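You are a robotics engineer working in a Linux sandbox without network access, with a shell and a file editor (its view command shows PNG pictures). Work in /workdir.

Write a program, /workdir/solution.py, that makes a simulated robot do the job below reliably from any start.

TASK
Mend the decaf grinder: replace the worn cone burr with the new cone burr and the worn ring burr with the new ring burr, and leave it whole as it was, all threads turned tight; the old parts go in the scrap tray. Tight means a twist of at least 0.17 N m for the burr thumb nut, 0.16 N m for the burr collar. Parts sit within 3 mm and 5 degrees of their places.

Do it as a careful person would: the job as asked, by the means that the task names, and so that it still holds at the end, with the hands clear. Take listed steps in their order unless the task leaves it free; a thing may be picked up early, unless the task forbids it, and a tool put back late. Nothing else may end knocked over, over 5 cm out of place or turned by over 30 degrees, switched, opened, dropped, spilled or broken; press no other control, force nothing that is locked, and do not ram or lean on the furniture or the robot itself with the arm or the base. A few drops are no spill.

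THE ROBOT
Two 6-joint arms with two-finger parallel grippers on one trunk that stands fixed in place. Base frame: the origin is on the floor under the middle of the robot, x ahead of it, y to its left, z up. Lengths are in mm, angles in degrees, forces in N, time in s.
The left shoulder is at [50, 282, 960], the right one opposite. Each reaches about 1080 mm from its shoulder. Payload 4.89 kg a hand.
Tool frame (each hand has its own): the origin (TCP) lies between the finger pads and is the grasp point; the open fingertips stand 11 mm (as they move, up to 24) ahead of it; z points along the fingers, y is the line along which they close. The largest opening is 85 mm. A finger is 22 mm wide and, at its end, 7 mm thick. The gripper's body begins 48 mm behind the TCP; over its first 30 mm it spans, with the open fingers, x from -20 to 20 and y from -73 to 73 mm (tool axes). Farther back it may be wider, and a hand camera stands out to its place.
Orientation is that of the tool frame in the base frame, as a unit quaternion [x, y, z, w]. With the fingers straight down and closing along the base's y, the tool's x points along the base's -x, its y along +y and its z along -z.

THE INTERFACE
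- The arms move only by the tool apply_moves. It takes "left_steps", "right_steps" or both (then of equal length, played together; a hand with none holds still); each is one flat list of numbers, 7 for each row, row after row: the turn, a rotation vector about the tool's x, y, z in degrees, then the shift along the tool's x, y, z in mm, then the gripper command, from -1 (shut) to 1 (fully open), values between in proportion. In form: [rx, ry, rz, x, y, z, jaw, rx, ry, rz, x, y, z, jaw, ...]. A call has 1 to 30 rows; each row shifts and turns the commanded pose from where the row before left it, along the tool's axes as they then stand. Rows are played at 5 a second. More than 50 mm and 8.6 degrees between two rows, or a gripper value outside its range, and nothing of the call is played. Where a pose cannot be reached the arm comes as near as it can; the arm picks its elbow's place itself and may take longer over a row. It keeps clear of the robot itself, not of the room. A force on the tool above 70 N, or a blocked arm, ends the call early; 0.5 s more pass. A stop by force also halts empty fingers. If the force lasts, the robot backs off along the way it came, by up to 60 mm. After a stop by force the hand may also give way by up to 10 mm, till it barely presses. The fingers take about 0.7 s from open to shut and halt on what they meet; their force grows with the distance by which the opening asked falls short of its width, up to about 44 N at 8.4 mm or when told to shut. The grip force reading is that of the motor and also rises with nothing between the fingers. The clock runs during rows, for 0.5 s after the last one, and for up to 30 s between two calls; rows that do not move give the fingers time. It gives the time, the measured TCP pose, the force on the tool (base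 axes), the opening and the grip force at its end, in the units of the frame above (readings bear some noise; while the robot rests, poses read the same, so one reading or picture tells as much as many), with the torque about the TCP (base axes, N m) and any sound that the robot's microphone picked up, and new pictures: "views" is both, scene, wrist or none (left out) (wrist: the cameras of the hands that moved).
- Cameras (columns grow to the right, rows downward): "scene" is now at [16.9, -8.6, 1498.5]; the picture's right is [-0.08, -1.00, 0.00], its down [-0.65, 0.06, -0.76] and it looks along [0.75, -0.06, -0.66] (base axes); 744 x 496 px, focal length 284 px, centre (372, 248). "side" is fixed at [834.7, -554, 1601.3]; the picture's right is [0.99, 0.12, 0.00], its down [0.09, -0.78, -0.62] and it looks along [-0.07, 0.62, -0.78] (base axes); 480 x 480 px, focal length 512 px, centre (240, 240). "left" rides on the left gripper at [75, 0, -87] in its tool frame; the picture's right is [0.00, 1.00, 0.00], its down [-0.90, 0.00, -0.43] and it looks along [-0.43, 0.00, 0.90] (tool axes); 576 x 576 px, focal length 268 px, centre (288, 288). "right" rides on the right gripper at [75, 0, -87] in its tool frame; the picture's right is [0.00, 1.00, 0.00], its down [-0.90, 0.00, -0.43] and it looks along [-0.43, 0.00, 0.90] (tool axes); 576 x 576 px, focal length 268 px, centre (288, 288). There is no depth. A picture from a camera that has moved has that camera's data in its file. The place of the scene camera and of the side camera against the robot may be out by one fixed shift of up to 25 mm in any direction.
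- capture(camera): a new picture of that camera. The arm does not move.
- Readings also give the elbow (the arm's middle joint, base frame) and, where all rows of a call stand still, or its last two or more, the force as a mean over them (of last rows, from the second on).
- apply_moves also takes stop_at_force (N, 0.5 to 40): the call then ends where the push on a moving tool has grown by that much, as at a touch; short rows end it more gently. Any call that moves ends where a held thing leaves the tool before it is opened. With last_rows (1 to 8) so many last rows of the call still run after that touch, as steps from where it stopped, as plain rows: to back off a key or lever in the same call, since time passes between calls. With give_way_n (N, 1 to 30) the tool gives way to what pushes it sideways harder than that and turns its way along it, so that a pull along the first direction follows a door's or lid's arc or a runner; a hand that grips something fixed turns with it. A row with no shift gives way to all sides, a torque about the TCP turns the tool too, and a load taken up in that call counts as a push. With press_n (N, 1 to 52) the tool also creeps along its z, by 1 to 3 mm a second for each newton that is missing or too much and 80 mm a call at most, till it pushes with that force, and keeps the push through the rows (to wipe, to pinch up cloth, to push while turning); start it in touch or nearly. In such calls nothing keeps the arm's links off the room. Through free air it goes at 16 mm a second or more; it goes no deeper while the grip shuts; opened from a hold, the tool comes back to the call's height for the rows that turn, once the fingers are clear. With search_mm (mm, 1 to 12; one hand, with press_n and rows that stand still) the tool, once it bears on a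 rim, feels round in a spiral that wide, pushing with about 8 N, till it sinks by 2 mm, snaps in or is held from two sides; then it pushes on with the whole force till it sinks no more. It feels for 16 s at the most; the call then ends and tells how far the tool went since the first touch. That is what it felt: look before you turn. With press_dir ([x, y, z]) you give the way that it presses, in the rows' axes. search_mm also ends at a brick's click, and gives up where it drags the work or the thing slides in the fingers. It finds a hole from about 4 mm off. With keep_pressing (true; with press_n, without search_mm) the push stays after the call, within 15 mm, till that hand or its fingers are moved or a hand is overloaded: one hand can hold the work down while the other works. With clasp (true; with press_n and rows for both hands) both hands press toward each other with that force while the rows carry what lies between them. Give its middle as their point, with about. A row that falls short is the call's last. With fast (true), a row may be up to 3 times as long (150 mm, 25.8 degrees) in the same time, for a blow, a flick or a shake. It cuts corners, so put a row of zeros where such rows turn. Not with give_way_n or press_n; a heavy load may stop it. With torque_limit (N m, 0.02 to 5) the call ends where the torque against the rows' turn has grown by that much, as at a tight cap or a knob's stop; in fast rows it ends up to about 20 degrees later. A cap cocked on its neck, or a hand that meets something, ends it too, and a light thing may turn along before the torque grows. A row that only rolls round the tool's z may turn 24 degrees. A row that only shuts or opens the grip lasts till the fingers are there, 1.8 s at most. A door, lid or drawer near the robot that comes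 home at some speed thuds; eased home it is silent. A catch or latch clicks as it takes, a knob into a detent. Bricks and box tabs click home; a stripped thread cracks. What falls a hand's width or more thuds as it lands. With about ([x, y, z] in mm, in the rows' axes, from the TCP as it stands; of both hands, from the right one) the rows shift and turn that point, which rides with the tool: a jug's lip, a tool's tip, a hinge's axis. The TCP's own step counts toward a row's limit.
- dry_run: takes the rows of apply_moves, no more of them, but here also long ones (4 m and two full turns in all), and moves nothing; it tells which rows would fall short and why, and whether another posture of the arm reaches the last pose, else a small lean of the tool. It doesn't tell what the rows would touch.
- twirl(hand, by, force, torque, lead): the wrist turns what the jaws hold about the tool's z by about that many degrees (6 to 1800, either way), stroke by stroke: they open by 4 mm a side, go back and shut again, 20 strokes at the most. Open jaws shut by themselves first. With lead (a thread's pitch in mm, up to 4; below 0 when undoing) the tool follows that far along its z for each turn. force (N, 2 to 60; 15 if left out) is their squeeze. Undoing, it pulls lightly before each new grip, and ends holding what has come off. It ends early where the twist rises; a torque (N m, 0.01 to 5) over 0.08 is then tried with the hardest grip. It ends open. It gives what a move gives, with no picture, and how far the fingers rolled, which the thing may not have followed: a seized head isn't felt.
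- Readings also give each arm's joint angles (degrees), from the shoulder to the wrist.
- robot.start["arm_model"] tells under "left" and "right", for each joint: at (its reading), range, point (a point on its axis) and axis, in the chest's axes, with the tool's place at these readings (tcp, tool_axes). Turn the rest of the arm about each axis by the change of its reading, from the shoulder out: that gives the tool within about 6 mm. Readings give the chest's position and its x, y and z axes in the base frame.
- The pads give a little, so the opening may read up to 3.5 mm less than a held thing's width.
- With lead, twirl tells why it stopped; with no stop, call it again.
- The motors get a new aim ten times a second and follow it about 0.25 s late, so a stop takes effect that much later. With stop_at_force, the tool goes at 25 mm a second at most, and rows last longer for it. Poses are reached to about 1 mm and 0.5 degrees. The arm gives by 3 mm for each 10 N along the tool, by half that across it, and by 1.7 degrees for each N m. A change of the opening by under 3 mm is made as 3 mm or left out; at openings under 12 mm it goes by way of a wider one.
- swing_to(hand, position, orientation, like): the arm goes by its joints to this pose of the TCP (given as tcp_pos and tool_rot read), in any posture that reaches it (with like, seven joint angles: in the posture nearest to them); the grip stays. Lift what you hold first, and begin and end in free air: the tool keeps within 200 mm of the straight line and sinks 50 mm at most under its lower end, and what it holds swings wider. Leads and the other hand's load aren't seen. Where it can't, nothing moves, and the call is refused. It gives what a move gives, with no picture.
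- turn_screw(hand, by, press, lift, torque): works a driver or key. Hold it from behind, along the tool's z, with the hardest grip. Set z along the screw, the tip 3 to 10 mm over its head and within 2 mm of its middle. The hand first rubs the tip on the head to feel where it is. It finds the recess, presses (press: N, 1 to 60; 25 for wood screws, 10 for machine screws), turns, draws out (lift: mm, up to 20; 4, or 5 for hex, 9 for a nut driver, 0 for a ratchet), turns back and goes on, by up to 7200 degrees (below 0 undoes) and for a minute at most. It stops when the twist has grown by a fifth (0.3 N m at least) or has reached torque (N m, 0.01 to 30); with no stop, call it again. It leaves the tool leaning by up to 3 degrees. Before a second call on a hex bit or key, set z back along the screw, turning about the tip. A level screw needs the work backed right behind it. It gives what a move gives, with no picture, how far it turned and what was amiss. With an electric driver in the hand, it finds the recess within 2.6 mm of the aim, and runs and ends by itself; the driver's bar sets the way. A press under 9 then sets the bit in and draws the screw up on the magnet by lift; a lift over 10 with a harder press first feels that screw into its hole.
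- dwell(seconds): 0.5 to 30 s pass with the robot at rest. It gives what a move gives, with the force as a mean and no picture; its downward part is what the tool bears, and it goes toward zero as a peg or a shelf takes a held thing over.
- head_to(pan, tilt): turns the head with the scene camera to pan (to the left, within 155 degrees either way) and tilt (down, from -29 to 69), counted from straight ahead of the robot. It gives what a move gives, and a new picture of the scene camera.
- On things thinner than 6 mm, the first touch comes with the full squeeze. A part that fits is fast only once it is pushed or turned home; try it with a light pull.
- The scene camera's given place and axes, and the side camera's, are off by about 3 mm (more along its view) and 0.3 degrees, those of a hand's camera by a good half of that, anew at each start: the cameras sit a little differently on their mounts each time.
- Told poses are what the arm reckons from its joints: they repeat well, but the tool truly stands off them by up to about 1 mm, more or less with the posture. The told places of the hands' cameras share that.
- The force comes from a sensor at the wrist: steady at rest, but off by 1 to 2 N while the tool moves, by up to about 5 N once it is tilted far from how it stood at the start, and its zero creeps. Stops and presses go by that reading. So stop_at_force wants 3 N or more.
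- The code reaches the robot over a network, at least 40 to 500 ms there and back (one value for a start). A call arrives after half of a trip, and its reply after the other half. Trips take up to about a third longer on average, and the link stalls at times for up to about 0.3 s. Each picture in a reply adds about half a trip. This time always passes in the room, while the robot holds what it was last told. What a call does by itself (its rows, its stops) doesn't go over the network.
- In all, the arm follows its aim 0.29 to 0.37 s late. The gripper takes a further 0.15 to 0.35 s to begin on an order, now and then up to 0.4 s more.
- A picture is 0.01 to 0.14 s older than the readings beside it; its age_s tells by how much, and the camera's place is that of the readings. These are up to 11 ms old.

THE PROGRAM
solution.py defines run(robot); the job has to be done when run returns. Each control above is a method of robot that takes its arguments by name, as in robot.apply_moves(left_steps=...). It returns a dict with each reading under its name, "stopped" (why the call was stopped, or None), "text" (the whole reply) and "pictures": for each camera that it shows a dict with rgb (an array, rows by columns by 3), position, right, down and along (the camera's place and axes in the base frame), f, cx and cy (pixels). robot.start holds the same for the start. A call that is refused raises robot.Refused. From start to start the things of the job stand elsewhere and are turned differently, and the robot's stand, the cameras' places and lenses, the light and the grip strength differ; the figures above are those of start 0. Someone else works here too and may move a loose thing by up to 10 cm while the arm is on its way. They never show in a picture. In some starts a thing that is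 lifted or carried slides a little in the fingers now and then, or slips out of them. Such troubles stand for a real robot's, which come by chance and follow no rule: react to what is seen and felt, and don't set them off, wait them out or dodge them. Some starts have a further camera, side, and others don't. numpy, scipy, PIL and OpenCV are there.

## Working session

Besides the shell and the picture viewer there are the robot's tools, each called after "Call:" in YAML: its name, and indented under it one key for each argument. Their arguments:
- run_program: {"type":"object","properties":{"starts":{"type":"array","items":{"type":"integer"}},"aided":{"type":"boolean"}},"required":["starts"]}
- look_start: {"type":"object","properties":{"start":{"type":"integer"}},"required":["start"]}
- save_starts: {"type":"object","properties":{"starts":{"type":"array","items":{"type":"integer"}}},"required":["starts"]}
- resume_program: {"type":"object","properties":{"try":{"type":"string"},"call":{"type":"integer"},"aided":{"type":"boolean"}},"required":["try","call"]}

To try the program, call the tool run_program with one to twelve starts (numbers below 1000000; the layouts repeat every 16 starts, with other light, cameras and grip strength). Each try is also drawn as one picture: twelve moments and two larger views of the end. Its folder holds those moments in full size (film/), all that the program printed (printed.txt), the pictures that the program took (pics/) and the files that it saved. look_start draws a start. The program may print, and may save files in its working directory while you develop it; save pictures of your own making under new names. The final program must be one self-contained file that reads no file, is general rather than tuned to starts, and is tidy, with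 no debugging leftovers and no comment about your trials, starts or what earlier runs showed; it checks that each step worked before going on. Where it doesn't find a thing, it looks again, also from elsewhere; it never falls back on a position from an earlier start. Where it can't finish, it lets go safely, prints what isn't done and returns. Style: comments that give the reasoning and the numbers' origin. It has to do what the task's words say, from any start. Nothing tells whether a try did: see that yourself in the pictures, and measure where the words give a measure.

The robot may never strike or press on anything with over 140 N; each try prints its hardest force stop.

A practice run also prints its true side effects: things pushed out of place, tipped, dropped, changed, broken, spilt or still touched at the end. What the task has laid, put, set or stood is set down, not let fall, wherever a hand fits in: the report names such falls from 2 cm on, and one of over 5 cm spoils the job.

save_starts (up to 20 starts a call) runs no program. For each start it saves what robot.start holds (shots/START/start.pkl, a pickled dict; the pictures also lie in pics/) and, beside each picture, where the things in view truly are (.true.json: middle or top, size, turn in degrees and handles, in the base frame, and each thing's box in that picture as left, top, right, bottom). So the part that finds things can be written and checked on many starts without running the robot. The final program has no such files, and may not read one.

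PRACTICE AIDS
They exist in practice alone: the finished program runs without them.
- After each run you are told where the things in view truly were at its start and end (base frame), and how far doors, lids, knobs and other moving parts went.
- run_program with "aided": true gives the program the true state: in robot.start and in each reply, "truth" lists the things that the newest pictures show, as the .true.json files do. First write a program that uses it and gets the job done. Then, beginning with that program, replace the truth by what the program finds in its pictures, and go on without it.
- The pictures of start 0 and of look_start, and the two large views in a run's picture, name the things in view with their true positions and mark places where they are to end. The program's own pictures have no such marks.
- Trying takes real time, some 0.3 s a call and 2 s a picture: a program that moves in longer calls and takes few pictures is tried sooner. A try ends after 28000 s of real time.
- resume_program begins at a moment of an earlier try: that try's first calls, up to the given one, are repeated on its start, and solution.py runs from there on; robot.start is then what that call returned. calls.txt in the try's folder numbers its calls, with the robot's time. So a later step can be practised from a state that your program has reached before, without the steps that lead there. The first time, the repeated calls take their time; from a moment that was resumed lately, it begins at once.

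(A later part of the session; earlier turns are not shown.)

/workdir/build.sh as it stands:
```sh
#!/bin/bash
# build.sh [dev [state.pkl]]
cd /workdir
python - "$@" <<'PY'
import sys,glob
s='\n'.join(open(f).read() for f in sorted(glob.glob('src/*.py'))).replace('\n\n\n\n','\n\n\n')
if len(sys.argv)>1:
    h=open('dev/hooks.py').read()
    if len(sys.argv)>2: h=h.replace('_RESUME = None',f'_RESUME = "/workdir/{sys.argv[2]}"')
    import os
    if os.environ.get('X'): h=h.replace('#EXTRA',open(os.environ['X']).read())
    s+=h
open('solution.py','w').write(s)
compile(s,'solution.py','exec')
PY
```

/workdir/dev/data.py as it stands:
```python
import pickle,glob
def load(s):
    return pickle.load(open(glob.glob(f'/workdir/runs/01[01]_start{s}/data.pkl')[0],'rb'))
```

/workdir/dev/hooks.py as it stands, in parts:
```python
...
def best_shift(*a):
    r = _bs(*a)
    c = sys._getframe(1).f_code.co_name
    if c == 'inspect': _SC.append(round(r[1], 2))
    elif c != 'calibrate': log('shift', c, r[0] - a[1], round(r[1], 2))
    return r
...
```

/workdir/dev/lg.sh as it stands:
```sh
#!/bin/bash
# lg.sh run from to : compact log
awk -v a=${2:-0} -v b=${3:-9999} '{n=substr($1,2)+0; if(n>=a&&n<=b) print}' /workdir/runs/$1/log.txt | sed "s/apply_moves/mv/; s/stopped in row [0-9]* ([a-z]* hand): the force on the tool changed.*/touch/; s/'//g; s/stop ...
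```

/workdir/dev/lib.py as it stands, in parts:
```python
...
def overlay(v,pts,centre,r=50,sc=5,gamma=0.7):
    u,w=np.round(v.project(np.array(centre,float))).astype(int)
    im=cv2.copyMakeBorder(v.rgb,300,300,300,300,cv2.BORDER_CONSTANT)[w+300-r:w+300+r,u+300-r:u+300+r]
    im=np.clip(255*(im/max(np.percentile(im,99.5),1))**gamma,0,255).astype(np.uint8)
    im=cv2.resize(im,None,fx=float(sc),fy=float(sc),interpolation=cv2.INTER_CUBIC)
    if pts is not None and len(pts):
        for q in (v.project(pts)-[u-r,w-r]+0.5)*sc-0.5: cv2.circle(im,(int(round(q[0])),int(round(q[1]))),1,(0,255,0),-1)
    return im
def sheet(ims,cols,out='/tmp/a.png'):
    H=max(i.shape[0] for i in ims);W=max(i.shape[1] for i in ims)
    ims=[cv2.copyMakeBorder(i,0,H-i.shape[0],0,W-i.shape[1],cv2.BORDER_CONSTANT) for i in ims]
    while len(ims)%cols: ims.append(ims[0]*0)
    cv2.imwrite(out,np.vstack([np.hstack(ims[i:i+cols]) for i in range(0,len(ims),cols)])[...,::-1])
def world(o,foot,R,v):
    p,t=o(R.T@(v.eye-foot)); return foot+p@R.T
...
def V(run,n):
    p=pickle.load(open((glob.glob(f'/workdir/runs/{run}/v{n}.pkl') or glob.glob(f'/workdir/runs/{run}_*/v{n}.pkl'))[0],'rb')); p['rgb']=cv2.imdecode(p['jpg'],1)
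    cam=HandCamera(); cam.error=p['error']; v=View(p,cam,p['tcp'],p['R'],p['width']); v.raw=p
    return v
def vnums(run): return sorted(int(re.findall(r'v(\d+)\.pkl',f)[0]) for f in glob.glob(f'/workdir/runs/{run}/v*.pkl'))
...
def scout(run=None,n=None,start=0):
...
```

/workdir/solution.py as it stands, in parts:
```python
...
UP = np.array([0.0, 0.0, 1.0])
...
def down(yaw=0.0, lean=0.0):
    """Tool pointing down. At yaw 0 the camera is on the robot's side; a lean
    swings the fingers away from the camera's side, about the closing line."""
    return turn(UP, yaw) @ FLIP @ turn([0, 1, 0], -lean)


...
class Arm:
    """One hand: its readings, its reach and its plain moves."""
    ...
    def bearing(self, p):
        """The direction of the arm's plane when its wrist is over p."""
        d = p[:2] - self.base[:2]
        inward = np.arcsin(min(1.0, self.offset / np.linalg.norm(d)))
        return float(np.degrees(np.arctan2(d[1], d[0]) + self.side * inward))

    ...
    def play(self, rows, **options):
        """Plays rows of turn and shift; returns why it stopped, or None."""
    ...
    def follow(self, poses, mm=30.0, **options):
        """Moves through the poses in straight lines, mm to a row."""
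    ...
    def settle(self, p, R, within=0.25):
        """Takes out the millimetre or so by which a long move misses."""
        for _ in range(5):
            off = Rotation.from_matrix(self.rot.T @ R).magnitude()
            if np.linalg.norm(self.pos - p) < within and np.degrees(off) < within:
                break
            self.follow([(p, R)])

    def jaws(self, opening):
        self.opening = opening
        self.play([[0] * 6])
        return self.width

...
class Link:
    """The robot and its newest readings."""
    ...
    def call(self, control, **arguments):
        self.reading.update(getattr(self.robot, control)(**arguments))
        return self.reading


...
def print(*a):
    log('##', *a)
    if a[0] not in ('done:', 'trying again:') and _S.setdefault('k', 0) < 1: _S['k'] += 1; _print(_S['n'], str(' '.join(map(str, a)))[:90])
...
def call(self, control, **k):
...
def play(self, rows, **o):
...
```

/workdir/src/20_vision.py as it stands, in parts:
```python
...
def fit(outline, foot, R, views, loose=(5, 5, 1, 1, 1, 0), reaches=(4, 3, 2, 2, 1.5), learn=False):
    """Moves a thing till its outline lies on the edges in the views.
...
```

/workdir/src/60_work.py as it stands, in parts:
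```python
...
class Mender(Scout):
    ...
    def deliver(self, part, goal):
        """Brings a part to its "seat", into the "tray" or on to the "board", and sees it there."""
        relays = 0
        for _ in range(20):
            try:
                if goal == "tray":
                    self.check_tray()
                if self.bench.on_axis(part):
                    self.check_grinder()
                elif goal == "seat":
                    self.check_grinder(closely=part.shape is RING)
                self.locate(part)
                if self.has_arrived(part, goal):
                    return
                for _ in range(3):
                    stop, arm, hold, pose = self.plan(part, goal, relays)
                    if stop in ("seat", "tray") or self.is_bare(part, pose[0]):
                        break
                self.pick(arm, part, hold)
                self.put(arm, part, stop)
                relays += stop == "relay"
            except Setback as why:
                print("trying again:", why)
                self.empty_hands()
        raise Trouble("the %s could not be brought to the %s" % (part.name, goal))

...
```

Call:
run_program:
  starts: [44,45,46,47,48,49,50,51,52,53,54,55]
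  aided: true

```text
start 44: the program ran to its end; ended at 2196 s after 881 calls; force stops 0; side effects: burr old cone was dropped, not set down; picture: runs/020_start44/film.png
truly, at the start (base frame, mm): grinder motor unit middle [871.0, -61.0, 829.0], turned -81.0 degrees; new cone burr middle [911.0, 301.0, 779.0], turned -97.0 degrees; new ring burr middle [923.0, 234.0, 784.0], turned 101.0 degrees; burr thumb nut middle [880.0, -59.0, 881.0], turned -81.0 degrees; burr collar middle [880.0, -59.0, 869.0], turned -81.0 degrees; worn cone burr middle [880.0, -59.0, 861.0], turned -81.0 degrees; worn ring burr middle [880.0, -59.0, 860.0], turned -81.0 degrees; burr scrap top [831.0, -208.0, 776.0], turned -90.0 degrees; scrap tray middle [831.0, -208.0, 784.0], turned -90.0 degrees
truly, at the end (base frame, mm): grinder motor unit middle [872.0, -61.0, 829.0], turned -81.0 degrees; new cone burr middle [880.0, -60.0, 861.0], turned -141.0 degrees; new ring burr middle [881.0, -60.0, 860.0], turned 99.0 degrees; burr thumb nut middle [881.0, -60.0, 881.0], turned -163.0 degrees; burr collar middle [881.0, -60.0, 869.0], turned 34.0 degrees; worn cone burr middle [841.0, -160.0, 789.0], turned -82.0 degrees; worn ring burr middle [831.0, -217.0, 788.0], turned -97.0 degrees; burr scrap top [832.0, -208.0, 776.0], turned -90.0 degrees; scrap tray middle [832.0, -208.0, 784.0], turned -90.0 degrees

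start 45: the program ran to its end; ended at 1550 s after 386 calls; force stops 0; side effects: burr nut on the floor; picture: runs/020_start45/film.png
truly, at the start (base frame, mm): grinder motor unit middle [829.0, 56.0, 829.0], turned -96.0 degrees; new cone burr middle [945.0, 82.0, 785.0], turned -55.0 degrees; new ring burr middle [808.0, 276.0, 784.0], turned 75.0 degrees; burr thumb nut middle [838.0, 55.0, 881.0], turned -96.0 degrees; burr collar middle [838.0, 55.0, 869.0], turned -96.0 degrees; worn cone burr middle [838.0, 55.0, 861.0], turned -96.0 degrees; worn ring burr middle [838.0, 55.0, 860.0], turned -96.0 degrees; burr scrap top [806.0, -194.0, 776.0], turned -89.0 degrees; scrap tray middle [806.0, -194.0, 784.0], turned -89.0 degrees
truly, at the end (base frame, mm): grinder motor unit middle [829.0, 56.0, 829.0], turned -96.0 degrees; new cone burr middle [945.0, 82.0, 785.0], turned -55.0 degrees; new ring burr middle [808.0, 276.0, 784.0], turned 75.0 degrees; burr thumb nut middle [1148.0, 517.0, 7.0], turned 98.0 degrees; burr collar middle [884.0, 194.0, 791.0], turned -81.0 degrees; worn cone burr middle [838.0, 55.0, 861.0], turned -96.0 degrees; worn ring burr middle [805.0, -186.0, 788.0], turned -108.0 degrees; burr scrap top [806.0, -194.0, 776.0], turned -89.0 degrees; scrap tray middle [806.0, -194.0, 784.0], turned -89.0 degrees
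385 stopping: the nut was not found where a hand can take it

start 46: the program ran to its end; ended at 2072 s after 652 calls; force stops 0; side effects: none; picture: runs/020_start46/film.png
truly, at the start (base frame, mm): grinder motor unit middle [791.0, -121.0, 829.0], turned -89.0 degrees; new cone burr middle [744.0, 10.0, 785.0], turned 59.0 degrees; new ring burr middle [785.0, 199.0, 784.0], turned -147.0 degrees; burr thumb nut middle [800.0, -121.0, 881.0], turned -89.0 degrees; burr collar middle [800.0, -121.0, 869.0], turned -89.0 degrees; worn cone burr middle [800.0, -121.0, 861.0], turned -89.0 degrees; worn ring burr middle [800.0, -121.0, 860.0], turned -89.0 degrees; burr scrap top [729.0, -267.0, 776.0], turned -90.0 degrees; grinder service board middle [766.0, -62.0, 766.0], turned -90.0 degrees; scrap tray middle [729.0, -267.0, 784.0], turned -90.0 degrees
truly, at the end (base frame, mm): grinder motor unit middle [792.0, -122.0, 829.0], turned -89.0 degrees; new cone burr middle [800.0, -122.0, 861.0], turned 42.0 degrees; new ring burr middle [800.0, -121.0, 860.0], turned -88.0 degrees; burr thumb nut middle [801.0, -121.0, 881.0], turned -6.0 degrees; burr collar middle [801.0, -121.0, 869.0], turned -118.0 degrees; worn cone burr middle [737.0, -232.0, 789.0], turned -16.0 degrees; worn ring burr middle [729.0, -275.0, 788.0], turned -109.0 degrees; burr scrap top [730.0, -268.0, 776.0], turned -90.0 degrees; scrap tray middle [730.0, -268.0, 784.0], turned -90.0 degrees

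start 47: the program ran to its end; ended at 1631 s after 598 calls; force stops 0; side effects: none; picture: runs/020_start47/film.png
truly, at the start (base frame, mm): grinder motor unit middle [767.0, 41.0, 829.0], turned -99.0 degrees; new cone burr middle [787.0, 139.0, 785.0], turned 22.0 degrees; new ring burr middle [886.0, 25.0, 784.0], turned -11.0 degrees; burr thumb nut middle [776.0, 40.0, 881.0], turned -99.0 degrees; burr collar middle [776.0, 40.0, 869.0], turned -99.0 degrees; worn ring burr middle [776.0, 40.0, 860.0], turned -99.0 degrees; burr scrap top [785.0, -201.0, 776.0], turned -90.0 degrees; scrap tray middle [785.0, -201.0, 784.0], turned -90.0 degrees; grinder service board middle [819.0, 4.0, 766.0], turned -90.0 degrees
truly, at the end (base frame, mm): grinder motor unit middle [767.0, 41.0, 829.0], turned -99.0 degrees; new cone burr middle [776.0, 39.0, 861.0], turned 80.0 degrees; new ring burr middle [764.0, 188.0, 784.0], turned -48.0 degrees; burr thumb nut middle [776.0, 40.0, 881.0], turned -101.0 degrees; burr collar middle [876.0, 187.0, 791.0], turned -83.0 degrees; worn cone burr middle [784.0, -237.0, 789.0], turned -32.0 degrees; worn ring burr middle [783.0, -192.0, 788.0], turned -81.0 degrees; burr scrap top [785.0, -201.0, 776.0], turned -90.0 degrees; scrap tray middle [785.0, -201.0, 784.0], turned -90.0 degrees
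589 stopping: row 7 steps farther than a row can; nothing moved

start 48: the program ran to its end; ended at 1593 s after 547 calls; force stops 0; side effects: burr old ring was dropped, not set down; picture: runs/020_start48/film.png
truly, at the start (base frame, mm): grinder motor unit middle [838.0, -68.0, 829.0], turned -52.0 degrees; new cone burr middle [714.0, 13.0, 785.0], turned -160.0 degrees; new ring burr middle [783.0, 110.0, 784.0], turned 129.0 degrees; burr thumb nut middle [845.0, -63.0, 881.0], turned -52.0 degrees; burr collar middle [845.0, -63.0, 869.0], turned -52.0 degrees; worn ring burr middle [845.0, -63.0, 860.0], turned -52.0 degrees; burr scrap top [797.0, -240.0, 776.0], turned -89.0 degrees; scrap tray middle [797.0, -240.0, 784.0], turned -89.0 degrees
truly, at the end (base frame, mm): grinder motor unit middle [838.0, -68.0, 829.0], turned -52.0 degrees; new cone burr middle [845.0, -62.0, 861.0], turned -168.0 degrees; new ring burr middle [846.0, -62.0, 860.0], turned 128.0 degrees; burr thumb nut middle [845.0, -62.0, 881.0], turned -64.0 degrees; burr collar middle [845.0, -62.0, 869.0], turned -47.0 degrees; worn cone burr middle [795.0, -272.0, 789.0], turned 7.0 degrees; worn ring burr middle [815.0, -222.0, 799.0], turned 97.0 degrees; burr scrap top [797.0, -240.0, 776.0], turned -89.0 degrees; scrap tray middle [797.0, -240.0, 784.0], turned -89.0 degrees

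start 49: the program ran to its end; ended at 2162 s after 661 calls; force stops 0; side effects: none; picture: runs/020_start49/film.png
truly, at the start (base frame, mm): grinder motor unit middle [804.0, -117.0, 829.0], turned -85.0 degrees; new cone burr middle [725.0, 8.0, 785.0], turned 122.0 degrees; new ring burr middle [801.0, -4.0, 784.0], turned 107.0 degrees; burr thumb nut middle [813.0, -116.0, 881.0], turned -85.0 degrees; burr collar middle [813.0, -116.0, 869.0], turned -85.0 degrees; worn cone burr middle [813.0, -116.0, 861.0], turned -85.0 degrees; worn ring burr middle [813.0, -116.0, 860.0], turned -85.0 degrees; burr scrap top [734.0, -262.0, 776.0], turned -92.0 degrees; scrap tray middle [734.0, -262.0, 784.0], turned -92.0 degrees
truly, at the end (base frame, mm): grinder motor unit middle [804.0, -117.0, 829.0], turned -85.0 degrees; new cone burr middle [813.0, -116.0, 861.0], turned 149.0 degrees; new ring burr middle [813.0, -116.0, 860.0], turned 94.0 degrees; burr thumb nut middle [813.0, -116.0, 881.0], turned -106.0 degrees; burr collar middle [813.0, -116.0, 869.0], turned -78.0 degrees; worn cone burr middle [734.0, -221.0, 789.0], turned 167.0 degrees; worn ring burr middle [732.0, -268.0, 788.0], turned -101.0 degrees; burr scrap top [734.0, -262.0, 776.0], turned -92.0 degrees; scrap tray middle [734.0, -262.0, 784.0], turned -92.0 degrees

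start 50: the program ran to its end; ended at 567 s after 160 calls; force stops 0; side effects: burr collar is still touched; picture: runs/020_start50/film.png
truly, at the start (base frame, mm): grinder motor unit middle [790.0, 18.0, 829.0], turned -97.0 degrees; new cone burr middle [917.0, 194.0, 785.0], turned -120.0 degrees; new ring burr middle [825.0, 231.0, 784.0], turned 172.0 degrees; burr thumb nut middle [799.0, 17.0, 881.0], turned -97.0 degrees; burr collar middle [799.0, 17.0, 869.0], turned -97.0 degrees; worn cone burr middle [799.0, 17.0, 861.0], turned -97.0 degrees; worn ring burr middle [799.0, 17.0, 860.0], turned -97.0 degrees; burr scrap top [792.0, -151.0, 776.0], turned -92.0 degrees; scrap tray middle [792.0, -151.0, 784.0], turned -92.0 degrees
truly, at the end (base frame, mm): grinder motor unit middle [790.0, 18.0, 829.0], turned -97.0 degrees; new cone burr middle [917.0, 194.0, 785.0], turned -120.0 degrees; new ring burr middle [825.0, 231.0, 784.0], turned 172.0 degrees; burr thumb nut middle [799.0, 17.0, 881.0], turned -97.0 degrees; burr collar middle [772.0, 142.0, 851.0], turned 119.0 degrees; worn cone burr middle [799.0, 17.0, 861.0], turned -97.0 degrees; worn ring burr middle [799.0, 17.0, 860.0], turned -97.0 degrees; burr scrap top [792.0, -151.0, 776.0], turned -92.0 degrees; grinder service board middle [834.0, 53.0, 766.0], turned -92.0 degrees; scrap tray middle [792.0, -151.0, 784.0], turned -92.0 degrees; burr change leaflet middle [1064.0, 36.0, 903.0], turned -92.0 degrees
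158 stopping: row 6 steps farther than a row can; nothing moved

start 51: the program ran to its end; ended at 2586 s after 926 calls; force stops 0; side effects: none; picture: runs/020_start51/film.png
truly, at the start (base frame, mm): grinder motor unit middle [856.0, -184.0, 829.0], turned -54.0 degrees; new cone burr middle [822.0, 73.0, 785.0], turned -71.0 degrees; new ring burr middle [882.0, 125.0, 784.0], turned 107.0 degrees; burr thumb nut middle [864.0, -179.0, 881.0], turned -54.0 degrees; burr collar middle [864.0, -179.0, 869.0], turned -54.0 degrees; worn cone burr middle [864.0, -179.0, 861.0], turned -54.0 degrees; worn ring burr middle [864.0, -179.0, 860.0], turned -54.0 degrees; burr scrap top [804.0, -348.0, 776.0], turned -90.0 degrees; scrap tray middle [804.0, -348.0, 784.0], turned -90.0 degrees
truly, at the end (base frame, mm): grinder motor unit middle [856.0, -183.0, 829.0], turned -54.0 degrees; new cone burr middle [863.0, -178.0, 861.0], turned -81.0 degrees; new ring burr middle [863.0, -178.0, 860.0], turned 127.0 degrees; burr thumb nut middle [864.0, -178.0, 881.0], turned 6.0 degrees; burr collar middle [864.0, -178.0, 869.0], turned 87.0 degrees; worn cone burr middle [804.0, -307.0, 789.0], turned -144.0 degrees; worn ring burr middle [805.0, -355.0, 788.0], turned -84.0 degrees; burr scrap top [804.0, -348.0, 776.0], turned -90.0 degrees; scrap tray middle [804.0, -348.0, 784.0], turned -90.0 degrees

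start 52: the program ran to its end; ended at 4457 s after 1295 calls; force stops 0; side effects: none; picture: runs/020_start52/film.png
truly, at the start (base frame, mm): grinder motor unit middle [796.0, -40.0, 829.0], turned -72.0 degrees; new cone burr middle [738.0, 86.0, 785.0], turned -70.0 degrees; new ring burr middle [790.0, 207.0, 784.0], turned 50.0 degrees; burr thumb nut middle [804.0, -37.0, 881.0], turned -72.0 degrees; burr collar middle [804.0, -37.0, 869.0], turned -72.0 degrees; burr scrap top [798.0, -204.0, 776.0], turned -90.0 degrees; scrap tray middle [798.0, -204.0, 784.0], turned -90.0 degrees
truly, at the end (base frame, mm): grinder motor unit middle [795.0, -40.0, 829.0], turned -72.0 degrees; new cone burr middle [804.0, -37.0, 861.0], turned 124.0 degrees; new ring burr middle [803.0, -37.0, 860.0], turned 107.0 degrees; burr thumb nut middle [804.0, -37.0, 881.0], turned -100.0 degrees; burr collar middle [804.0, -37.0, 869.0], turned -81.0 degrees; worn cone burr middle [794.0, -167.0, 789.0], turned 3.0 degrees; worn ring burr middle [797.0, -216.0, 799.0], turned 119.0 degrees; burr scrap top [798.0, -204.0, 776.0], turned -90.0 degrees; scrap tray middle [798.0, -204.0, 784.0], turned -90.0 degrees

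start 53: the program ran to its end; ended at 1877 s after 613 calls; force stops 0; side effects: none; picture: runs/020_start53/film.png
truly, at the start (base frame, mm): grinder motor unit middle [765.0, 76.0, 829.0], turned -83.0 degrees; new cone burr middle [740.0, -28.0, 785.0], turned -114.0 degrees; new ring burr middle [881.0, 264.0, 784.0], turned 113.0 degrees; burr thumb nut middle [773.0, 78.0, 881.0], turned -83.0 degrees; burr collar middle [773.0, 78.0, 869.0], turned -83.0 degrees; worn ring burr middle [773.0, 78.0, 860.0], turned -83.0 degrees; burr scrap top [745.0, -159.0, 776.0], turned -90.0 degrees; scrap tray middle [745.0, -159.0, 784.0], turned -90.0 degrees; grinder service board middle [779.0, 47.0, 766.0], turned -90.0 degrees
truly, at the end (base frame, mm): grinder motor unit middle [765.0, 77.0, 829.0], turned -83.0 degrees; new cone burr middle [774.0, 78.0, 861.0], turned -62.0 degrees; new ring burr middle [774.0, 78.0, 860.0], turned 99.0 degrees; burr thumb nut middle [774.0, 78.0, 881.0], turned -94.0 degrees; burr collar middle [774.0, 78.0, 869.0], turned 50.0 degrees; worn cone burr middle [745.0, -199.0, 788.0], turned 12.0 degrees; worn ring burr middle [745.0, -151.0, 788.0], turned -83.0 degrees; burr scrap top [746.0, -159.0, 776.0], turned -90.0 degrees; scrap tray middle [746.0, -159.0, 784.0], turned -90.0 degrees

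start 54: the program ran to its end; ended at 657 s after 198 calls; force stops 0; side effects: none; picture: runs/020_start54/film.png
truly, at the start (base frame, mm): grinder motor unit middle [804.0, -30.0, 829.0], turned -73.0 degrees; new cone burr middle [678.0, -106.0, 785.0], turned 97.0 degrees; new ring burr middle [870.0, 99.0, 784.0], turned -51.0 degrees; burr thumb nut middle [812.0, -27.0, 881.0], turned -73.0 degrees; burr collar middle [812.0, -27.0, 869.0], turned -73.0 degrees; burr scrap top [737.0, -261.0, 776.0], turned -90.0 degrees; scrap tray middle [737.0, -261.0, 784.0], turned -90.0 degrees; grinder service board middle [773.0, -56.0, 766.0], turned -90.0 degrees
truly, at the end (base frame, mm): grinder motor unit middle [805.0, -43.0, 829.0], turned -21.0 degrees; new cone burr middle [679.0, -106.0, 785.0], turned 97.0 degrees; new ring burr middle [870.0, 99.0, 784.0], turned -51.0 degrees; burr thumb nut middle [808.0, -35.0, 881.0], turned -21.0 degrees; burr collar middle [808.0, -35.0, 875.0], turned 126.0 degrees; worn cone burr middle [808.0, -35.0, 861.0], turned -21.0 degrees; worn ring burr middle [808.0, -34.0, 860.0], turned -22.0 degrees; burr scrap top [737.0, -261.0, 776.0], turned -90.0 degrees; scrap tray middle [737.0, -261.0, 784.0], turned -90.0 degrees
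196 stopping: the collar does not come off

start 55: the program ran to its end; ended at 2607 s after 916 calls; force stops 0; side effects: none; picture: runs/020_start55/film.png
truly, at the start (base frame, mm): grinder motor unit middle [829.0, -69.0, 829.0], turned -69.0 degrees; new cone burr middle [802.0, 80.0, 785.0], turned -112.0 degrees; new ring burr middle [923.0, 59.0, 784.0], turned -28.0 degrees; burr thumb nut middle [838.0, -66.0, 881.0], turned -69.0 degrees; burr collar middle [838.0, -66.0, 869.0], turned -69.0 degrees; worn cone burr middle [838.0, -66.0, 861.0], turned -69.0 degrees; worn ring burr middle [838.0, -66.0, 860.0], turned -69.0 degrees; burr scrap top [793.0, -263.0, 776.0], turned -90.0 degrees; scrap tray middle [793.0, -263.0, 784.0], turned -90.0 degrees; grinder service board middle [829.0, -58.0, 766.0], turned -90.0 degrees
truly, at the end (base frame, mm): grinder motor unit middle [829.0, -69.0, 829.0], turned -69.0 degrees; new cone burr middle [837.0, -65.0, 861.0], turned -145.0 degrees; new ring burr middle [837.0, -65.0, 860.0], turned -68.0 degrees; burr thumb nut middle [837.0, -65.0, 881.0], turned -137.0 degrees; burr collar middle [837.0, -65.0, 869.0], turned -57.0 degrees; worn cone burr middle [799.0, -220.0, 789.0], turned -172.0 degrees; worn ring burr middle [785.0, -264.0, 788.0], turned -38.0 degrees; burr scrap top [792.0, -262.0, 776.0], turned -90.0 degrees; scrap tray middle [792.0, -262.0, 784.0], turned -90.0 degrees
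321 while setting down: the new cone burr can't be set down as it is held
```

```bash
cd /workdir; ./build.sh; for s in 44 45 46 47 48 49 50 51 52 53 54 55; do echo "-- $s"; grep -E "DROP|## [^d]" runs/020_start$s/log.txt | grep -v "slipped out" | sed 's/hand \[[^]]*\] true//; s/ burr//; s/\.0//g; s/## //; s/trying again: //; s/ t[0-9]*\]/]/' | cut -c1-90 | awk 'NR<=6' | tr '\n' ';'; echo; done
```

```text
-- 44
[100] DROP collar  [783, 103, 791] y49 t0;[619] DROP collar  [763, 194, 791] y-22 t180;
-- 45
[127] DROP worn ring  [838, 56, 865] y-93 t10;[208] DROP nut  [1148, 517, 7] y98 t0;[385] stopping: the nut was not found where a hand can take it;[385] not done: take the nut off; take the worn cone out; fit the new cone burr; screw the;
-- 46
[269] DROP nut  [822, -34, 779] y-105 t0;[426] DROP new ring  [781, 185, 784] y-146 t0;
-- 47
[475] DROP new ring  [870, 30, 784] y166 t180;[589] stopping: row 7 steps farther than a row can; nothing moved;[589] not done: fit the new ring; screw the collar tight; have the worn ring burr in the t;
-- 48
[123] DROP worn ring  [814, -222, 799] y97 t90;[373] the collar is no longer where it was;[414] DROP collar  [889, -209, 791] y-61 t0;
-- 49
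[182] DROP nut  [813, -116, 889] y59 t0;[310] DROP new cone  [726, 10, 785] y156 t0;[357] the nut is no longer where it was;
-- 50
[92] DROP collar  [775, 127, 791] y0 t180;[158] stopping: row 6 steps farther than a row can; nothing moved;[158] not done: take the collar off; take the worn ring out; take the nut off; take the wo;[158] the hands could not be drawn back: row 6 steps farther than a row can; nothing moved;
-- 51
[99] DROP collar  [864, -179, 875] y101 t0;[151] the fingers did not close on the collar;[380] the nut is no longer where it was;[398] the nut is no longer where it was;[686] DROP collar  [820, -88, 791] y47 t0;
-- 52
[123] DROP worn ring  [804, -118, 795] y21 t90;[271] DROP new cone  [782, 76, 784] y77 t103;[407] the new cone is no longer where it was;[560] the fingers did not close on the new cone;[695] there is no way to take the new cone;[746] there is no way to take the new cone;
-- 53
[99] DROP collar  [771, 90, 879] y48 t30;[264] DROP worn cone  [803, -47, 784] y-106 t103;
-- 54
[105] DROP collar  [812, -27, 875] y76 t0;[196] stopping: the collar does not come off;[196] not done: take the collar off; take the worn ring out; take the nut off; take the wo;
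-- 55
[238] DROP new cone  [807, 52, 785] y138 t180;[297] the new cone would not go down on to its place;[321] while setting down: the new cone can't be set down as it is held;[321] while setting down: the new cone can't be set down as it is held;[780] DROP collar  [768, 99, 791] y-52 t0;
```

```bash
cd /workdir; W=190 dev/lg.sh 020_start54 70 200 | grep -v "shift check_gr" | awk 'NR<=26'
```

```text
[74 t185] inspect new cone burr near [ 679.1 -105.3 784.5] 0.78 [0.73] [ 680.1 -106.1 785. ] tilt 0 true [678.0, -106.0, 785.0] y97.0 t0
[74 t185] ## done: find the grinder and the new burrs
[74 t185] ===== deliver collar board
[80 t198] measure_yaw -73.4 board [773.1 -55.6 771.5] -0.5 tray [ 736.4 -260. 771.5] 179.5 worker right
[80 t198] plan collar -> board by right span None [ 0. 0. 29.1] pivot 0.0 to [758.5 104.6 771.5] tilt 0
[82 t203] is_bare [758.5 104.6 771.5] True
[89 t282] twirl {by: -1800, lead: -2.0, force: 25} [811.8, -26.7, 883.5] F [0.5, -0.6, -0.2] T -0.01 w 73.9 | | rolled: -870.0 | strokes: 6
[91 t283] gauge collar 5.68 q 0.80 true [812.0, -27.0, 874.0] y76.0 t0
[98 t324] twirl {by: -1800, lead: -2.0, force: 25} [812.7, -27.2, 890.9] F [0.1, -0.2, -1.0] T 0.0 w 60.0 | it has come off its thread and is still held | rolled: -360.0 | strokes: 3
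[100 t327] pick collar w 60.0 [ 1.6 0. 28.2] pivot 0.0
[105 t334] DROP collar hand [812.4 -27.1 965.2] true [812.0, -27.0, 875.0] y76.0 t0
[105 t334] ## trying again: the collar slipped out of the fingers
[112 t350] measure_yaw -73.4 board [773.1 -55.6 771.5] -0.5 tray [ 736.4 -260. 771.5] 179.5 worker right
[118 t363] inspect collar near [814.3 -27.3 860.5] 0.81 [0.84, 0.68, 0.68] [813.9 -27. 874.6] tilt 0 true [812.0, -27.0, 875.0] y76.0 t0
[120 t396] gauge collar 5.79 q 0.83 true [812.0, -27.0, 875.0] y76.0 t0
[120 t396] plan collar -> board by right span None [ 0. 0. 29.1] pivot 0.0 to [758.5 104.6 771.5] tilt 0
[123 t400] is_bare [758.5 104.6 771.5] True
[129 t422] twirl {by: -1800, lead: -2.0, force: 25} [813.9, -26.1, 885.0] F [-0.1, 0.1, 0.2] T -0.01 w 73.9 | it turns too hard, or the strokes slip, at about 1.25 N m | rolled: -18.0 | stro
[131 t423] gauge collar 5.63 q 0.76 true [811.0, -28.0, 875.0] y78.0 t0
[134 t441] twirl {by: -1800, lead: -2.0, force: 45, torque: 1.0} [812.4, -25.1, 885.6] F [0.4, -0.5, -0.7] T -0.02 w 74.5 | TIGHT | rolled: -26.0 | strokes: 2
[136 t442] gauge collar 5.70 q 0.80 true [811.0, -28.0, 875.0] y79.0 t0
[139 t459] twirl {by: -1800, lead: -2.0, force: 45, torque: 1.0} [811.1, -25.1, 884.6] F [-0.1, 0.3, 0.2] T -0.02 w 73.1 | TIGHT | rolled: -18.0 | strokes: 2
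[141 t460] gauge collar 5.16 q 0.75 true [811.0, -29.0, 875.0] y86.0 t0
[143 t476] twirl {by: -1800, lead: -2.0, force: 45, torque: 1.0} [811.3, -28.0, 885.1] F [-0.1, 0.3, -0.3] T -0.01 w 73.1 | TIGHT | rolled: -11.0 | strokes: 2
[145 t478] gauge collar 5.95 q 0.70 true [812.0, -29.0, 875.0] y87.0 t0
[147 t492] twirl {by: -1800, lead: -2.0, force: 45, torque: 1.0} [811.6, -29.3, 885.0] F [-0.1, 0.1, -0.1] T -0.03 w 73.7 | TIGHT | rolled: -5.0 | strokes: 2
```

```bash
cd /workdir; f(){ W=${3:-170} dev/lg.sh 020_start$1 | sed 's/ burr//; s/ t[0-9]*\]/]/; s/span None //; s/F \[[^]]*\] T [-0-9.]* //' | grep -v "shift check_gr\|measure_yaw\|is_bare\|best_turn" | grep -E "$2"; }; echo 44; f 44 "." | awk '/scrap worn cone/{p=1} /deliver new cone/{p=0} p' | head -12;  f 44 "inspect worn cone" | tail -1; for s in 48 49 51; do echo $s; f $s . | grep -B3 -A2 "no longer" | grep -E "inspect|shift pick" | head -6; done; echo 51; f 51 . | awk '/DROP collar/{p++} p==1' | head -14
```

```text
44
[198] ===== scrap worn cone
[203] plan worn cone -> tray by right [ 1.6 -0. 42.3] pivot -5.0 to [ 827. -172.6 775.8] tilt 0
[209] pick worn cone w 19.2 [ 1.5 -0. 41.8] pivot -5.0
[211] mv {} [856.3, -109.0, 949.2] w 0.0 | stopped in row 8 (right hand): the held thing left the tool; the comma | 
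[211] ## trying again: the worn cone slipped out of the fingers
[220] inspect worn cone near [ 857.3 -109.4 854.8] 0.46 [0.48, 0.44, 0.4] 
[226] candidates worn cone [[842.0, -161.0, 789.0], [709.0, 136.0, 772.0], [918.0, 272.0, 785.0], [910.0, 330.0, 773.0]] true [841.0, -160.0, 789.0] y-82.0 t0
[233] inspect worn cone near [ 841.6 -160.8 788.8] 0.89 [0.86, 0.37, 0.33] [ 840.9 -160.9 788.8] tilt 0 true [841.0, -160.0, 789.0] y-82.0 t0
[233] ## done: take the worn cone out
[880] inspect worn cone near [ 840.9 -160.9 788.8] 0.88 [0.85] [ 841.5 -161.2 789.1] tilt 0 true [841.0, -160.0, 789.0] y-82.0 t0
48
[370] inspect collar near [ 914.9 -193.7 791.4] 0.60 [0.56] [ 915.3 -193.6 791.4] tilt 0 true [906.0, -271.0, 791.0] y-68.0 t0
[373] shift pick [2.4 5.4 0. ] 0.13
[383] inspect collar near [ 915.3 -193.6 791.4] 0.10 [0.09] 
49
[353] inspect nut near [702.1 184.7 779.4] 0.80 [0.78] [702. 184.7 779.6] tilt 0 true [702.0, 184.0, 779.0] y-95.0 t0
[357] shift pick [6. 2.1 0. ] 0.02
[367] inspect nut near [702. 184.7 779.6] 0.01 [0.07] 
51
[372] inspect nut near [ 915.3 -240.3 779.1] 0.78 [0.84, 0.73, 0.26] [ 916.2 -240.5 778.9] tilt 180 true [916.0, -242.0, 779.0] y70.0 t180
[380] shift pick [-0.6 6. 0. ] 0.53
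[390] inspect nut near [ 916.2 -240.5 778.9] 0.66 [0.82, 0.71, 0.31] [ 916.2 -240.5 778.9] tilt 180 true [916.0, -242.0, 779.0] y70.0 t180
[398] shift pick [-1.5 6. 0. ] 0.54
[409] inspect nut near [ 916.2 -240.5 778.9] 0.57 [0.85, 0.84, 0.83] [ 916.2 -240.5 778.9] tilt 180 true [916.0, -242.0, 779.0] y70.0 t180
51
[99] DROP collar hand [ 863.5 -177.7 965.2] true [864.0, -179.0, 875.0] y101.0 t0
[99] ## trying again: the collar slipped out of the fingers
[112] inspect collar near [ 864.3 -177.3 860.6] 0.69 [0.73, 0.73, 0.72] [ 863.7 -177. 863.5] tilt 179 true [864.0, -179.0, 875.0] y101.0 t0
[112] plan collar -> relay by right [-17.7 0. 1.4] pivot 135.0 to [797.7 -34.3 801.4] tilt 90
[119] shift pick [-0.6 -1.2 0. ] 0.41
[127] pick collar w 60.0 [-17.3 0. 1.6] pivot 135.0
[131] has_crept collar False [-17.3 0. 1.6] pivot 135.0 mid [784.6 -20.4 815.6] true [792.0, -30.0, 815.0] y39.0 t90
[133] mv {saf4} [791.1, -25.6, 815.8] w 60.0 | touch
[133] lower collar True at [797.7 -34.3 801.4] off [0.5 0.3 1. ]
[142] inspect collar near [785.9 -19.5 802.5] 0.72 [0.78, 0.65, 0.45] [791.6 -29. 801.9] tilt 90 true [792.0, -31.0, 802.0] y39.0 t90
[142] plan collar -> relay by right [ 7.1 0. 26.2] pivot -45.0 to [793.1 -51.9 771.6] tilt 0
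[147] shift pick [-0.6 0. 0. ] 0.77
[149] mv {saf6} [796.9, -38.2, 822.2] w 75.2 | touch
[151] ## trying again: the fingers did not close on the collar
```

```bash
cd /workdir; cat src/[0-8]*.py > solution.py; cat >> solution.py <<'E'

def run(robot):
    L = Link(robot); arm = Arm(L, 'right')
    def st(tag):
        r = L.call('dwell', seconds=0.5); L.call('capture', camera='right')
        t = [x for x in L.reading['truth'] if x['name'] == 'burr collar']
        print(tag, np.round(arm.pos, 1), arm.force, arm.twist, arm.width, t and (t[0]['centre'], t[0]['yaw'], t[0].get('tilt')))
    p = np.array([811.8, -26.7, 771.5 + 78 + 5.8 + 29.1]); R = down(arm.bearing(p))
    arm.jaws(75); arm.follow([(arm.pos + 30 * UP, arm.rot), (p + 90 * UP, R), (p + 40 * UP, R)]); arm.settle(p + 40 * UP, R); arm.follow([(p, R)], 4)
    arm.jaws(0); st('grip')
    print(arm.follow([(p + 15 * UP, R)], 1.5, stop_at_force=10)); st('pull')
    for k in range(3):
        print(arm.play([[0, 0, -5, 0, 0, 0]] * 4, torque_limit=0.3)); st('undo')
E
grep -n "" runs/020_start54/calls.txt | sed -n '121,126p' | cut -c1-120
```

```text
121:121 398.2 s apply_moves
122:122 399.6 s apply_moves
123:123 399.6 s capture
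124:124 401.6 s apply_moves
125:125 403.4 s apply_moves
126:126 404.7 s apply_moves
```

Call:
resume_program:
  try: "020_start54"
  call: 120
  aided: true

```text
start 54: the program ran to its end; ended at 423 s after 23 calls; force stops 0; side effects: burr collar is still touched; picture: runs/021_start54/film.png
truly, at the start (base frame, mm): grinder motor unit middle [804.0, -30.0, 829.0], turned -73.0 degrees; new cone burr middle [678.0, -106.0, 785.0], turned 97.0 degrees; new ring burr middle [870.0, 99.0, 784.0], turned -51.0 degrees; burr thumb nut middle [812.0, -27.0, 881.0], turned -73.0 degrees; burr collar middle [812.0, -27.0, 869.0], turned -73.0 degrees; burr scrap top [737.0, -261.0, 776.0], turned -90.0 degrees; scrap tray middle [737.0, -261.0, 784.0], turned -90.0 degrees; grinder service board middle [773.0, -56.0, 766.0], turned -90.0 degrees
truly, at the end (base frame, mm): grinder motor unit middle [804.0, -30.0, 829.0], turned -73.0 degrees; new cone burr middle [678.0, -106.0, 785.0], turned 97.0 degrees; new ring burr middle [870.0, 99.0, 784.0], turned -51.0 degrees; burr thumb nut middle [812.0, -27.0, 881.0], turned -73.0 degrees; burr collar middle [812.0, -27.0, 889.0], turned 137.0 degrees; worn ring burr middle [812.0, -27.0, 860.0], turned -73.0 degrees; burr scrap top [737.0, -261.0, 776.0], turned -90.0 degrees; grinder service board middle [773.0, -56.0, 766.0], turned -90.0 degrees; burr change leaflet middle [1018.0, -16.0, 903.0], turned -90.0 degrees; scrap tray middle [737.0, -261.0, 784.0], turned -90.0 degrees
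grip [812.2 -26.8 885.3] [-0.3 -0.1  0.4] 0.01 59.2 ([812.0, -27.0, 875.0], 76.0, 0)
None
pull [812.4 -26.6 899.3] [-0.3  0.1 -0.9] -0.01 59.2 ([812.0, -27.0, 889.0], 77.0, 0)
None
undo [812.4 -26.5 899. ] [-0.2  0.3 -1. ] -0.01 59.2 ([812.0, -27.0, 889.0], 96.0, 0)
None
undo [812.4 -26.5 899.2] [ 0.2  0.7 -0.4] -0.02 59.2 ([812.0, -27.0, 889.0], 117.0, 0)
None
undo [812.4 -26.5 898.9] [-0.2  0.8 -0.5] -0.02 59.2 ([812.0, -27.0, 889.0], 137.0, 0)
```

```bash
cd /workdir; ./build.sh; grep -E "calibrate|shift check_gr" runs/020_start54/log.txt | cut -c1-100 | head; cat > dev/t29.py <<'E'
from lib import *
run='020_start54'; m=scout(run,74,6); b=m.bench; N=vnums(run); print(b.grinder); ims=[]
col=b.parts[0]
for n,z in ((80,78),(112,70),(112,84)):
    i=N.index(n); vs=[V(run,k) for k in N[i-2:i+1]]; col.foot=b.grinder+z*UP
    f=best_shift(m.flange_outline,b.grinder,np.eye(3),vs[:1],5,0.25)[0]
    r=fit(m.flange_outline,f,np.eye(3),vs,(3,3,0,0,0,0)); print(n,z,f-b.grinder,r[0]-b.grinder,r[2],[ (best_shift(m.flange_outline,b.grinder,np.eye(3),[v],5,0.25)[0]-b.grinder)[:2] for v in vs])
    if z!=84: ims+=[overlay(v,world(m.flange_outline,r[0],np.eye(3),v),b.grinder+85*UP,r=85,sc=2) for v in vs]
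sheet(ims,3)
E
cd dev; python t29.py
```

```text
[29 t54] calibrate [812.8 -26.  873.5] 0.81 [-0.1 -0.2 -1.8]
[42 t77] calibrate [813.7 -27.1 873.5] 0.78 [-0.7  0.8 -0.6]
[76 t189] shift check_grinder [1.5 0.  0. ] 0.97
[108 t341] shift check_grinder [-0.5  0.8  0. ] 0.83
[813.7  -27.08 771.48]
80 78 [1.5 0.  0. ] [ 0.75 -0.37 -0.  ] 0.8341246394616729 [array([1.5, 0. ]), array([0.75, 0.  ]), array([ 0.5, -0.5])]
112 70 [0.25 0.5  0.  ] [ 0.58 -0.16 -0.  ] 0.49977199858893506 [array([0.25, 0.5 ]), array([ 1.  , -0.25]), array([-1.25,  4.  ])]
112 84 [0.   0.25 0.  ] [ 0.59 -0.25 -0.  ] 0.616197271492574 [array([0.  , 0.25]), array([ 1.  , -0.25]), array([-1.5,  4.5])]
```

View /tmp/a.png

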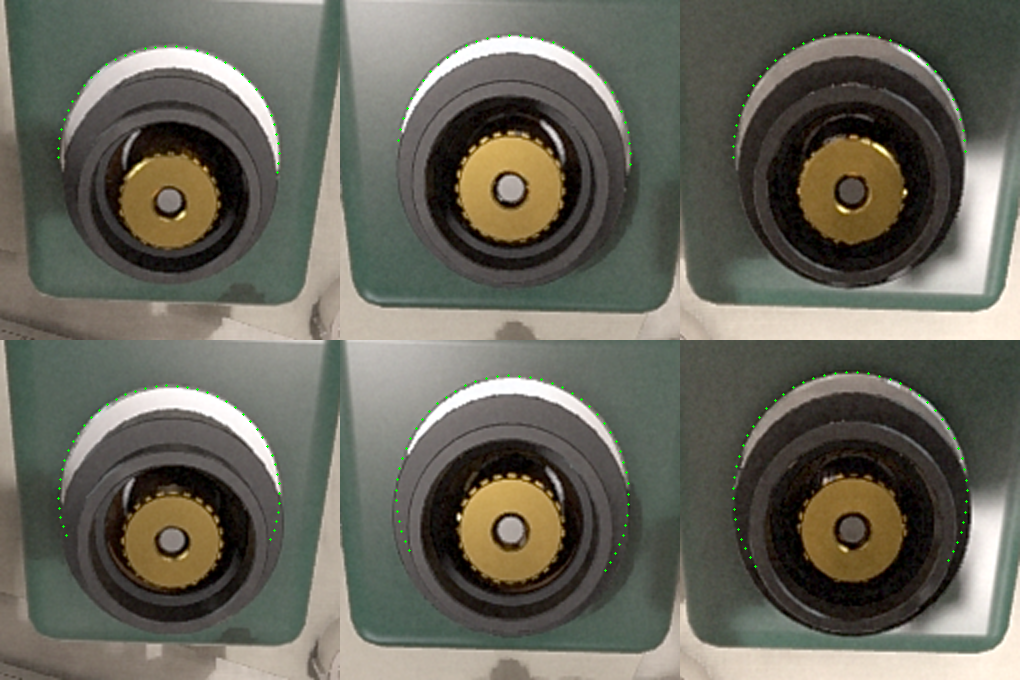

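```bash
cd /workdir; f(){ W=${3:-175} dev/lg.sh 020_start$1 | sed 's/ burr//; s/ t[0-9]*\]/]/; s/span None //; s/F \[[^]]*\] T [-0-9.]* //; s/new cone //; s/near \[[^]]*\] //; s/\.0//g' | grep -v "shift check_gr\|measure_yaw\|is_bare\|best_turn\|candidates" | grep -E "$2"; }; echo 55; f 55 . | awk '/DROP/{p++} /done: fit the new cone/{p=0} p==1' | grep -v "inspect.*\] $\|shift\|mv {saf4}" | head -22; echo 52; f 52 . | awk '/DROP/{p++} /done: fit the new cone/{p=0} p==2' | grep -v "inspect.*\] $\|mv {saf4}\|lower" | head -30
```

```text
55
[238] DROP hand [837.2 -64.4 980.5] true [807, 52, 785] y138 t180
[238] ## trying again: the slipped out of the fingers
[260] inspect 0.74 [0.74, 0.4, 0.31] [805.7 53.6 784.8] tilt 180 true [807, 52, 785] y138 t180
[260] plan -> relay by left [-5.7 0. 18.7] pivot 135 to [767.1 45.5 786.3] tilt 103
[272] pick w 28.7 [-5.2 0. 18.4] pivot 135
[276] has_crept True [-9.3 0. 25.3] pivot 129 mid [755.7 39.9 792.5] true [757, 41, 797] y142 t103
[280] has_crept True [-10.4 0. 27.6] pivot 129 mid [739.5 64.1 796.1] true [740, 65, 804] y122 t108
[283] has_crept False [-10.4 0. 27.6] pivot 129 mid [739.2 64.2 798.8] true [740, 65, 806] y121 t108
[285] lower False at [752.4 63.1 786.3] off [ 0.5 -0.1 20.8]
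[289] has_crept False [-10.4 0. 27.6] pivot 129 mid [819.5 79.4 798.3] true [820, 80, 807] y159 t104
[291] lower False at [829.4 88. 786.3] off [ 0.7 0.2 20. ]
[295] has_crept False [-10.4 0. 27.6] pivot 129 mid [ 730.8 -143.7 798.9] true [731, -143, 807] y156 t102
[297] lower False at [ 740.5 -135.6 786.3] off [ 0.4 -0.2 19.5]
[297] ## trying again: the would not go down on to its place
[301] has_crept False [-10.4 0. 27.6] pivot 129 mid [732.2 0.2 798. ] true [732, 1, 807] y-173 t103
[303] lower False at [735.6 12.1 786.3] off [-0.2 -1. 18.1]
[307] has_crept False [-10.4 0. 27.6] pivot 129 mid [802.8 24. 798.4] true [803, 25, 807] y-173 t103
[309] lower False at [807.7 35.7 786.3] off [ 0.7 0.8 20.2]
[313] has_crept False [-10.4 0. 27.6] pivot 129 mid [780.4 112.1 798.7] true [781, 113, 807] y127 t103
[315] lower False at [792.4 114.3 786.3] off [-0.6 -0.2 20.1]
[319] has_crept False [-10.4 0. 27.6] pivot 129 mid [731.3 -55.7 798.2] true [732, -56, 807] y-23 t103
[321] lower False at [721.7 -64.3 786.3] off [-0.1 -0.5 19.6]
52
[271] DROP hand [804.2 -35.4 979.3] true [782, 76, 784] y77 t103
[271] ## trying again: the slipped out of the fingers
[397] plan -> relay by left [-16.3 0. 32. ] pivot 65 to [738.3 131.7 771.7] tilt 0
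[407] shift pick [-6. 3.9 0. ] -07
[407] ## trying again: the is no longer where it was
[419] inspect 0.51 [0.51, 0.48, 0.39] [652.2 203.8 769. ] tilt 107 true [782, 76, 784] y77 t103
[535] inspect 0.50 [0.48, 0.4, 0.39] [780.9 77.4 783.6] tilt 102 true [782, 76, 784] y77 t103
[545] plan -> relay by left [-7.3 -0. 21. ] pivot 115 to [750.9 130.2 786.3] tilt 103
[555] shift pick [-2.1 1.2 0. ] 0.48
[560] ## trying again: the fingers did not close on the new cone
[571] inspect 0.51 [0.52, 0.49, 0.41] [652. 217. 766.3] tilt 108 true [782, 76, 784] y77 t103
[583] inspect 0.51 [0.48, 0.47, 0.47] [781.1 77.7 783.5] tilt 102 true [782, 76, 784] y77 t103
[611] inspect 0.53 [0.53, 0.52, 0.49] [984.7 79.9 784.2] tilt 132 true [782, 76, 784] y77 t103
[685] inspect 0.50 [0.47, 0.46, 0.42] [781.1 77.5 783.4] tilt 102 true [782, 76, 784] y77 t103
[695] ## trying again: there is no way to take the new cone
[711] inspect 0.60 [0.57, 0.57, 0.56] [993.9 93.5 774. ] tilt 131 true [782, 76, 784] y77 t103
[746] ## trying again: there is no way to take the new cone
[760] inspect 0.57 [0.57, 0.49, 0.44] [995.1 70.6 772.9] tilt 131 true [782, 76, 784] y77 t103
[796] ## trying again: there is no way to take the new cone
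[867] inspect 0.51 [0.49, 0.41, 0.39] [781.1 77.6 783.2] tilt 102 true [782, 76, 784] y77 t103
[938] plan -> relay by left [-14.7 0. 34.7] pivot 55 to [738.3 131.7 771.7] tilt 0
[948] shift pick [ 1.8 -2.4 0. ] 0.63
[952] pick w 19.5 [-14.9 0. 34.7] pivot 55
[956] has_crept True [-18.6 0. 37.3] pivot 55 mid [738.5 131.1 794.9] true [740, 133, 800] y134 t0
[959] has_crept False [-18.6 0. 37.3] pivot 55 mid [738.2 132.1 799.3] true [739, 134, 804] y134 t0
[973] inspect 0.76 [0.71, 0.31, 0.26] [738.7 135.3 784.8] tilt 0 true [739, 134, 785] y134 t0
[973] plan -> seat by right [ 0. 0. 42.4] pivot 0 to [803.6 -35.8 847.7] tilt 0
[977] shift pick [0.3 0.3 0. ] 0.77
[980] pick w 18.8 [-0.2 0. 42.2] pivot 0
[984] has_crept False [-0.2 0. 42.2] pivot 0 mid [803.3 -35.5 904. ] true [803, -36, 904] y123 t1
```

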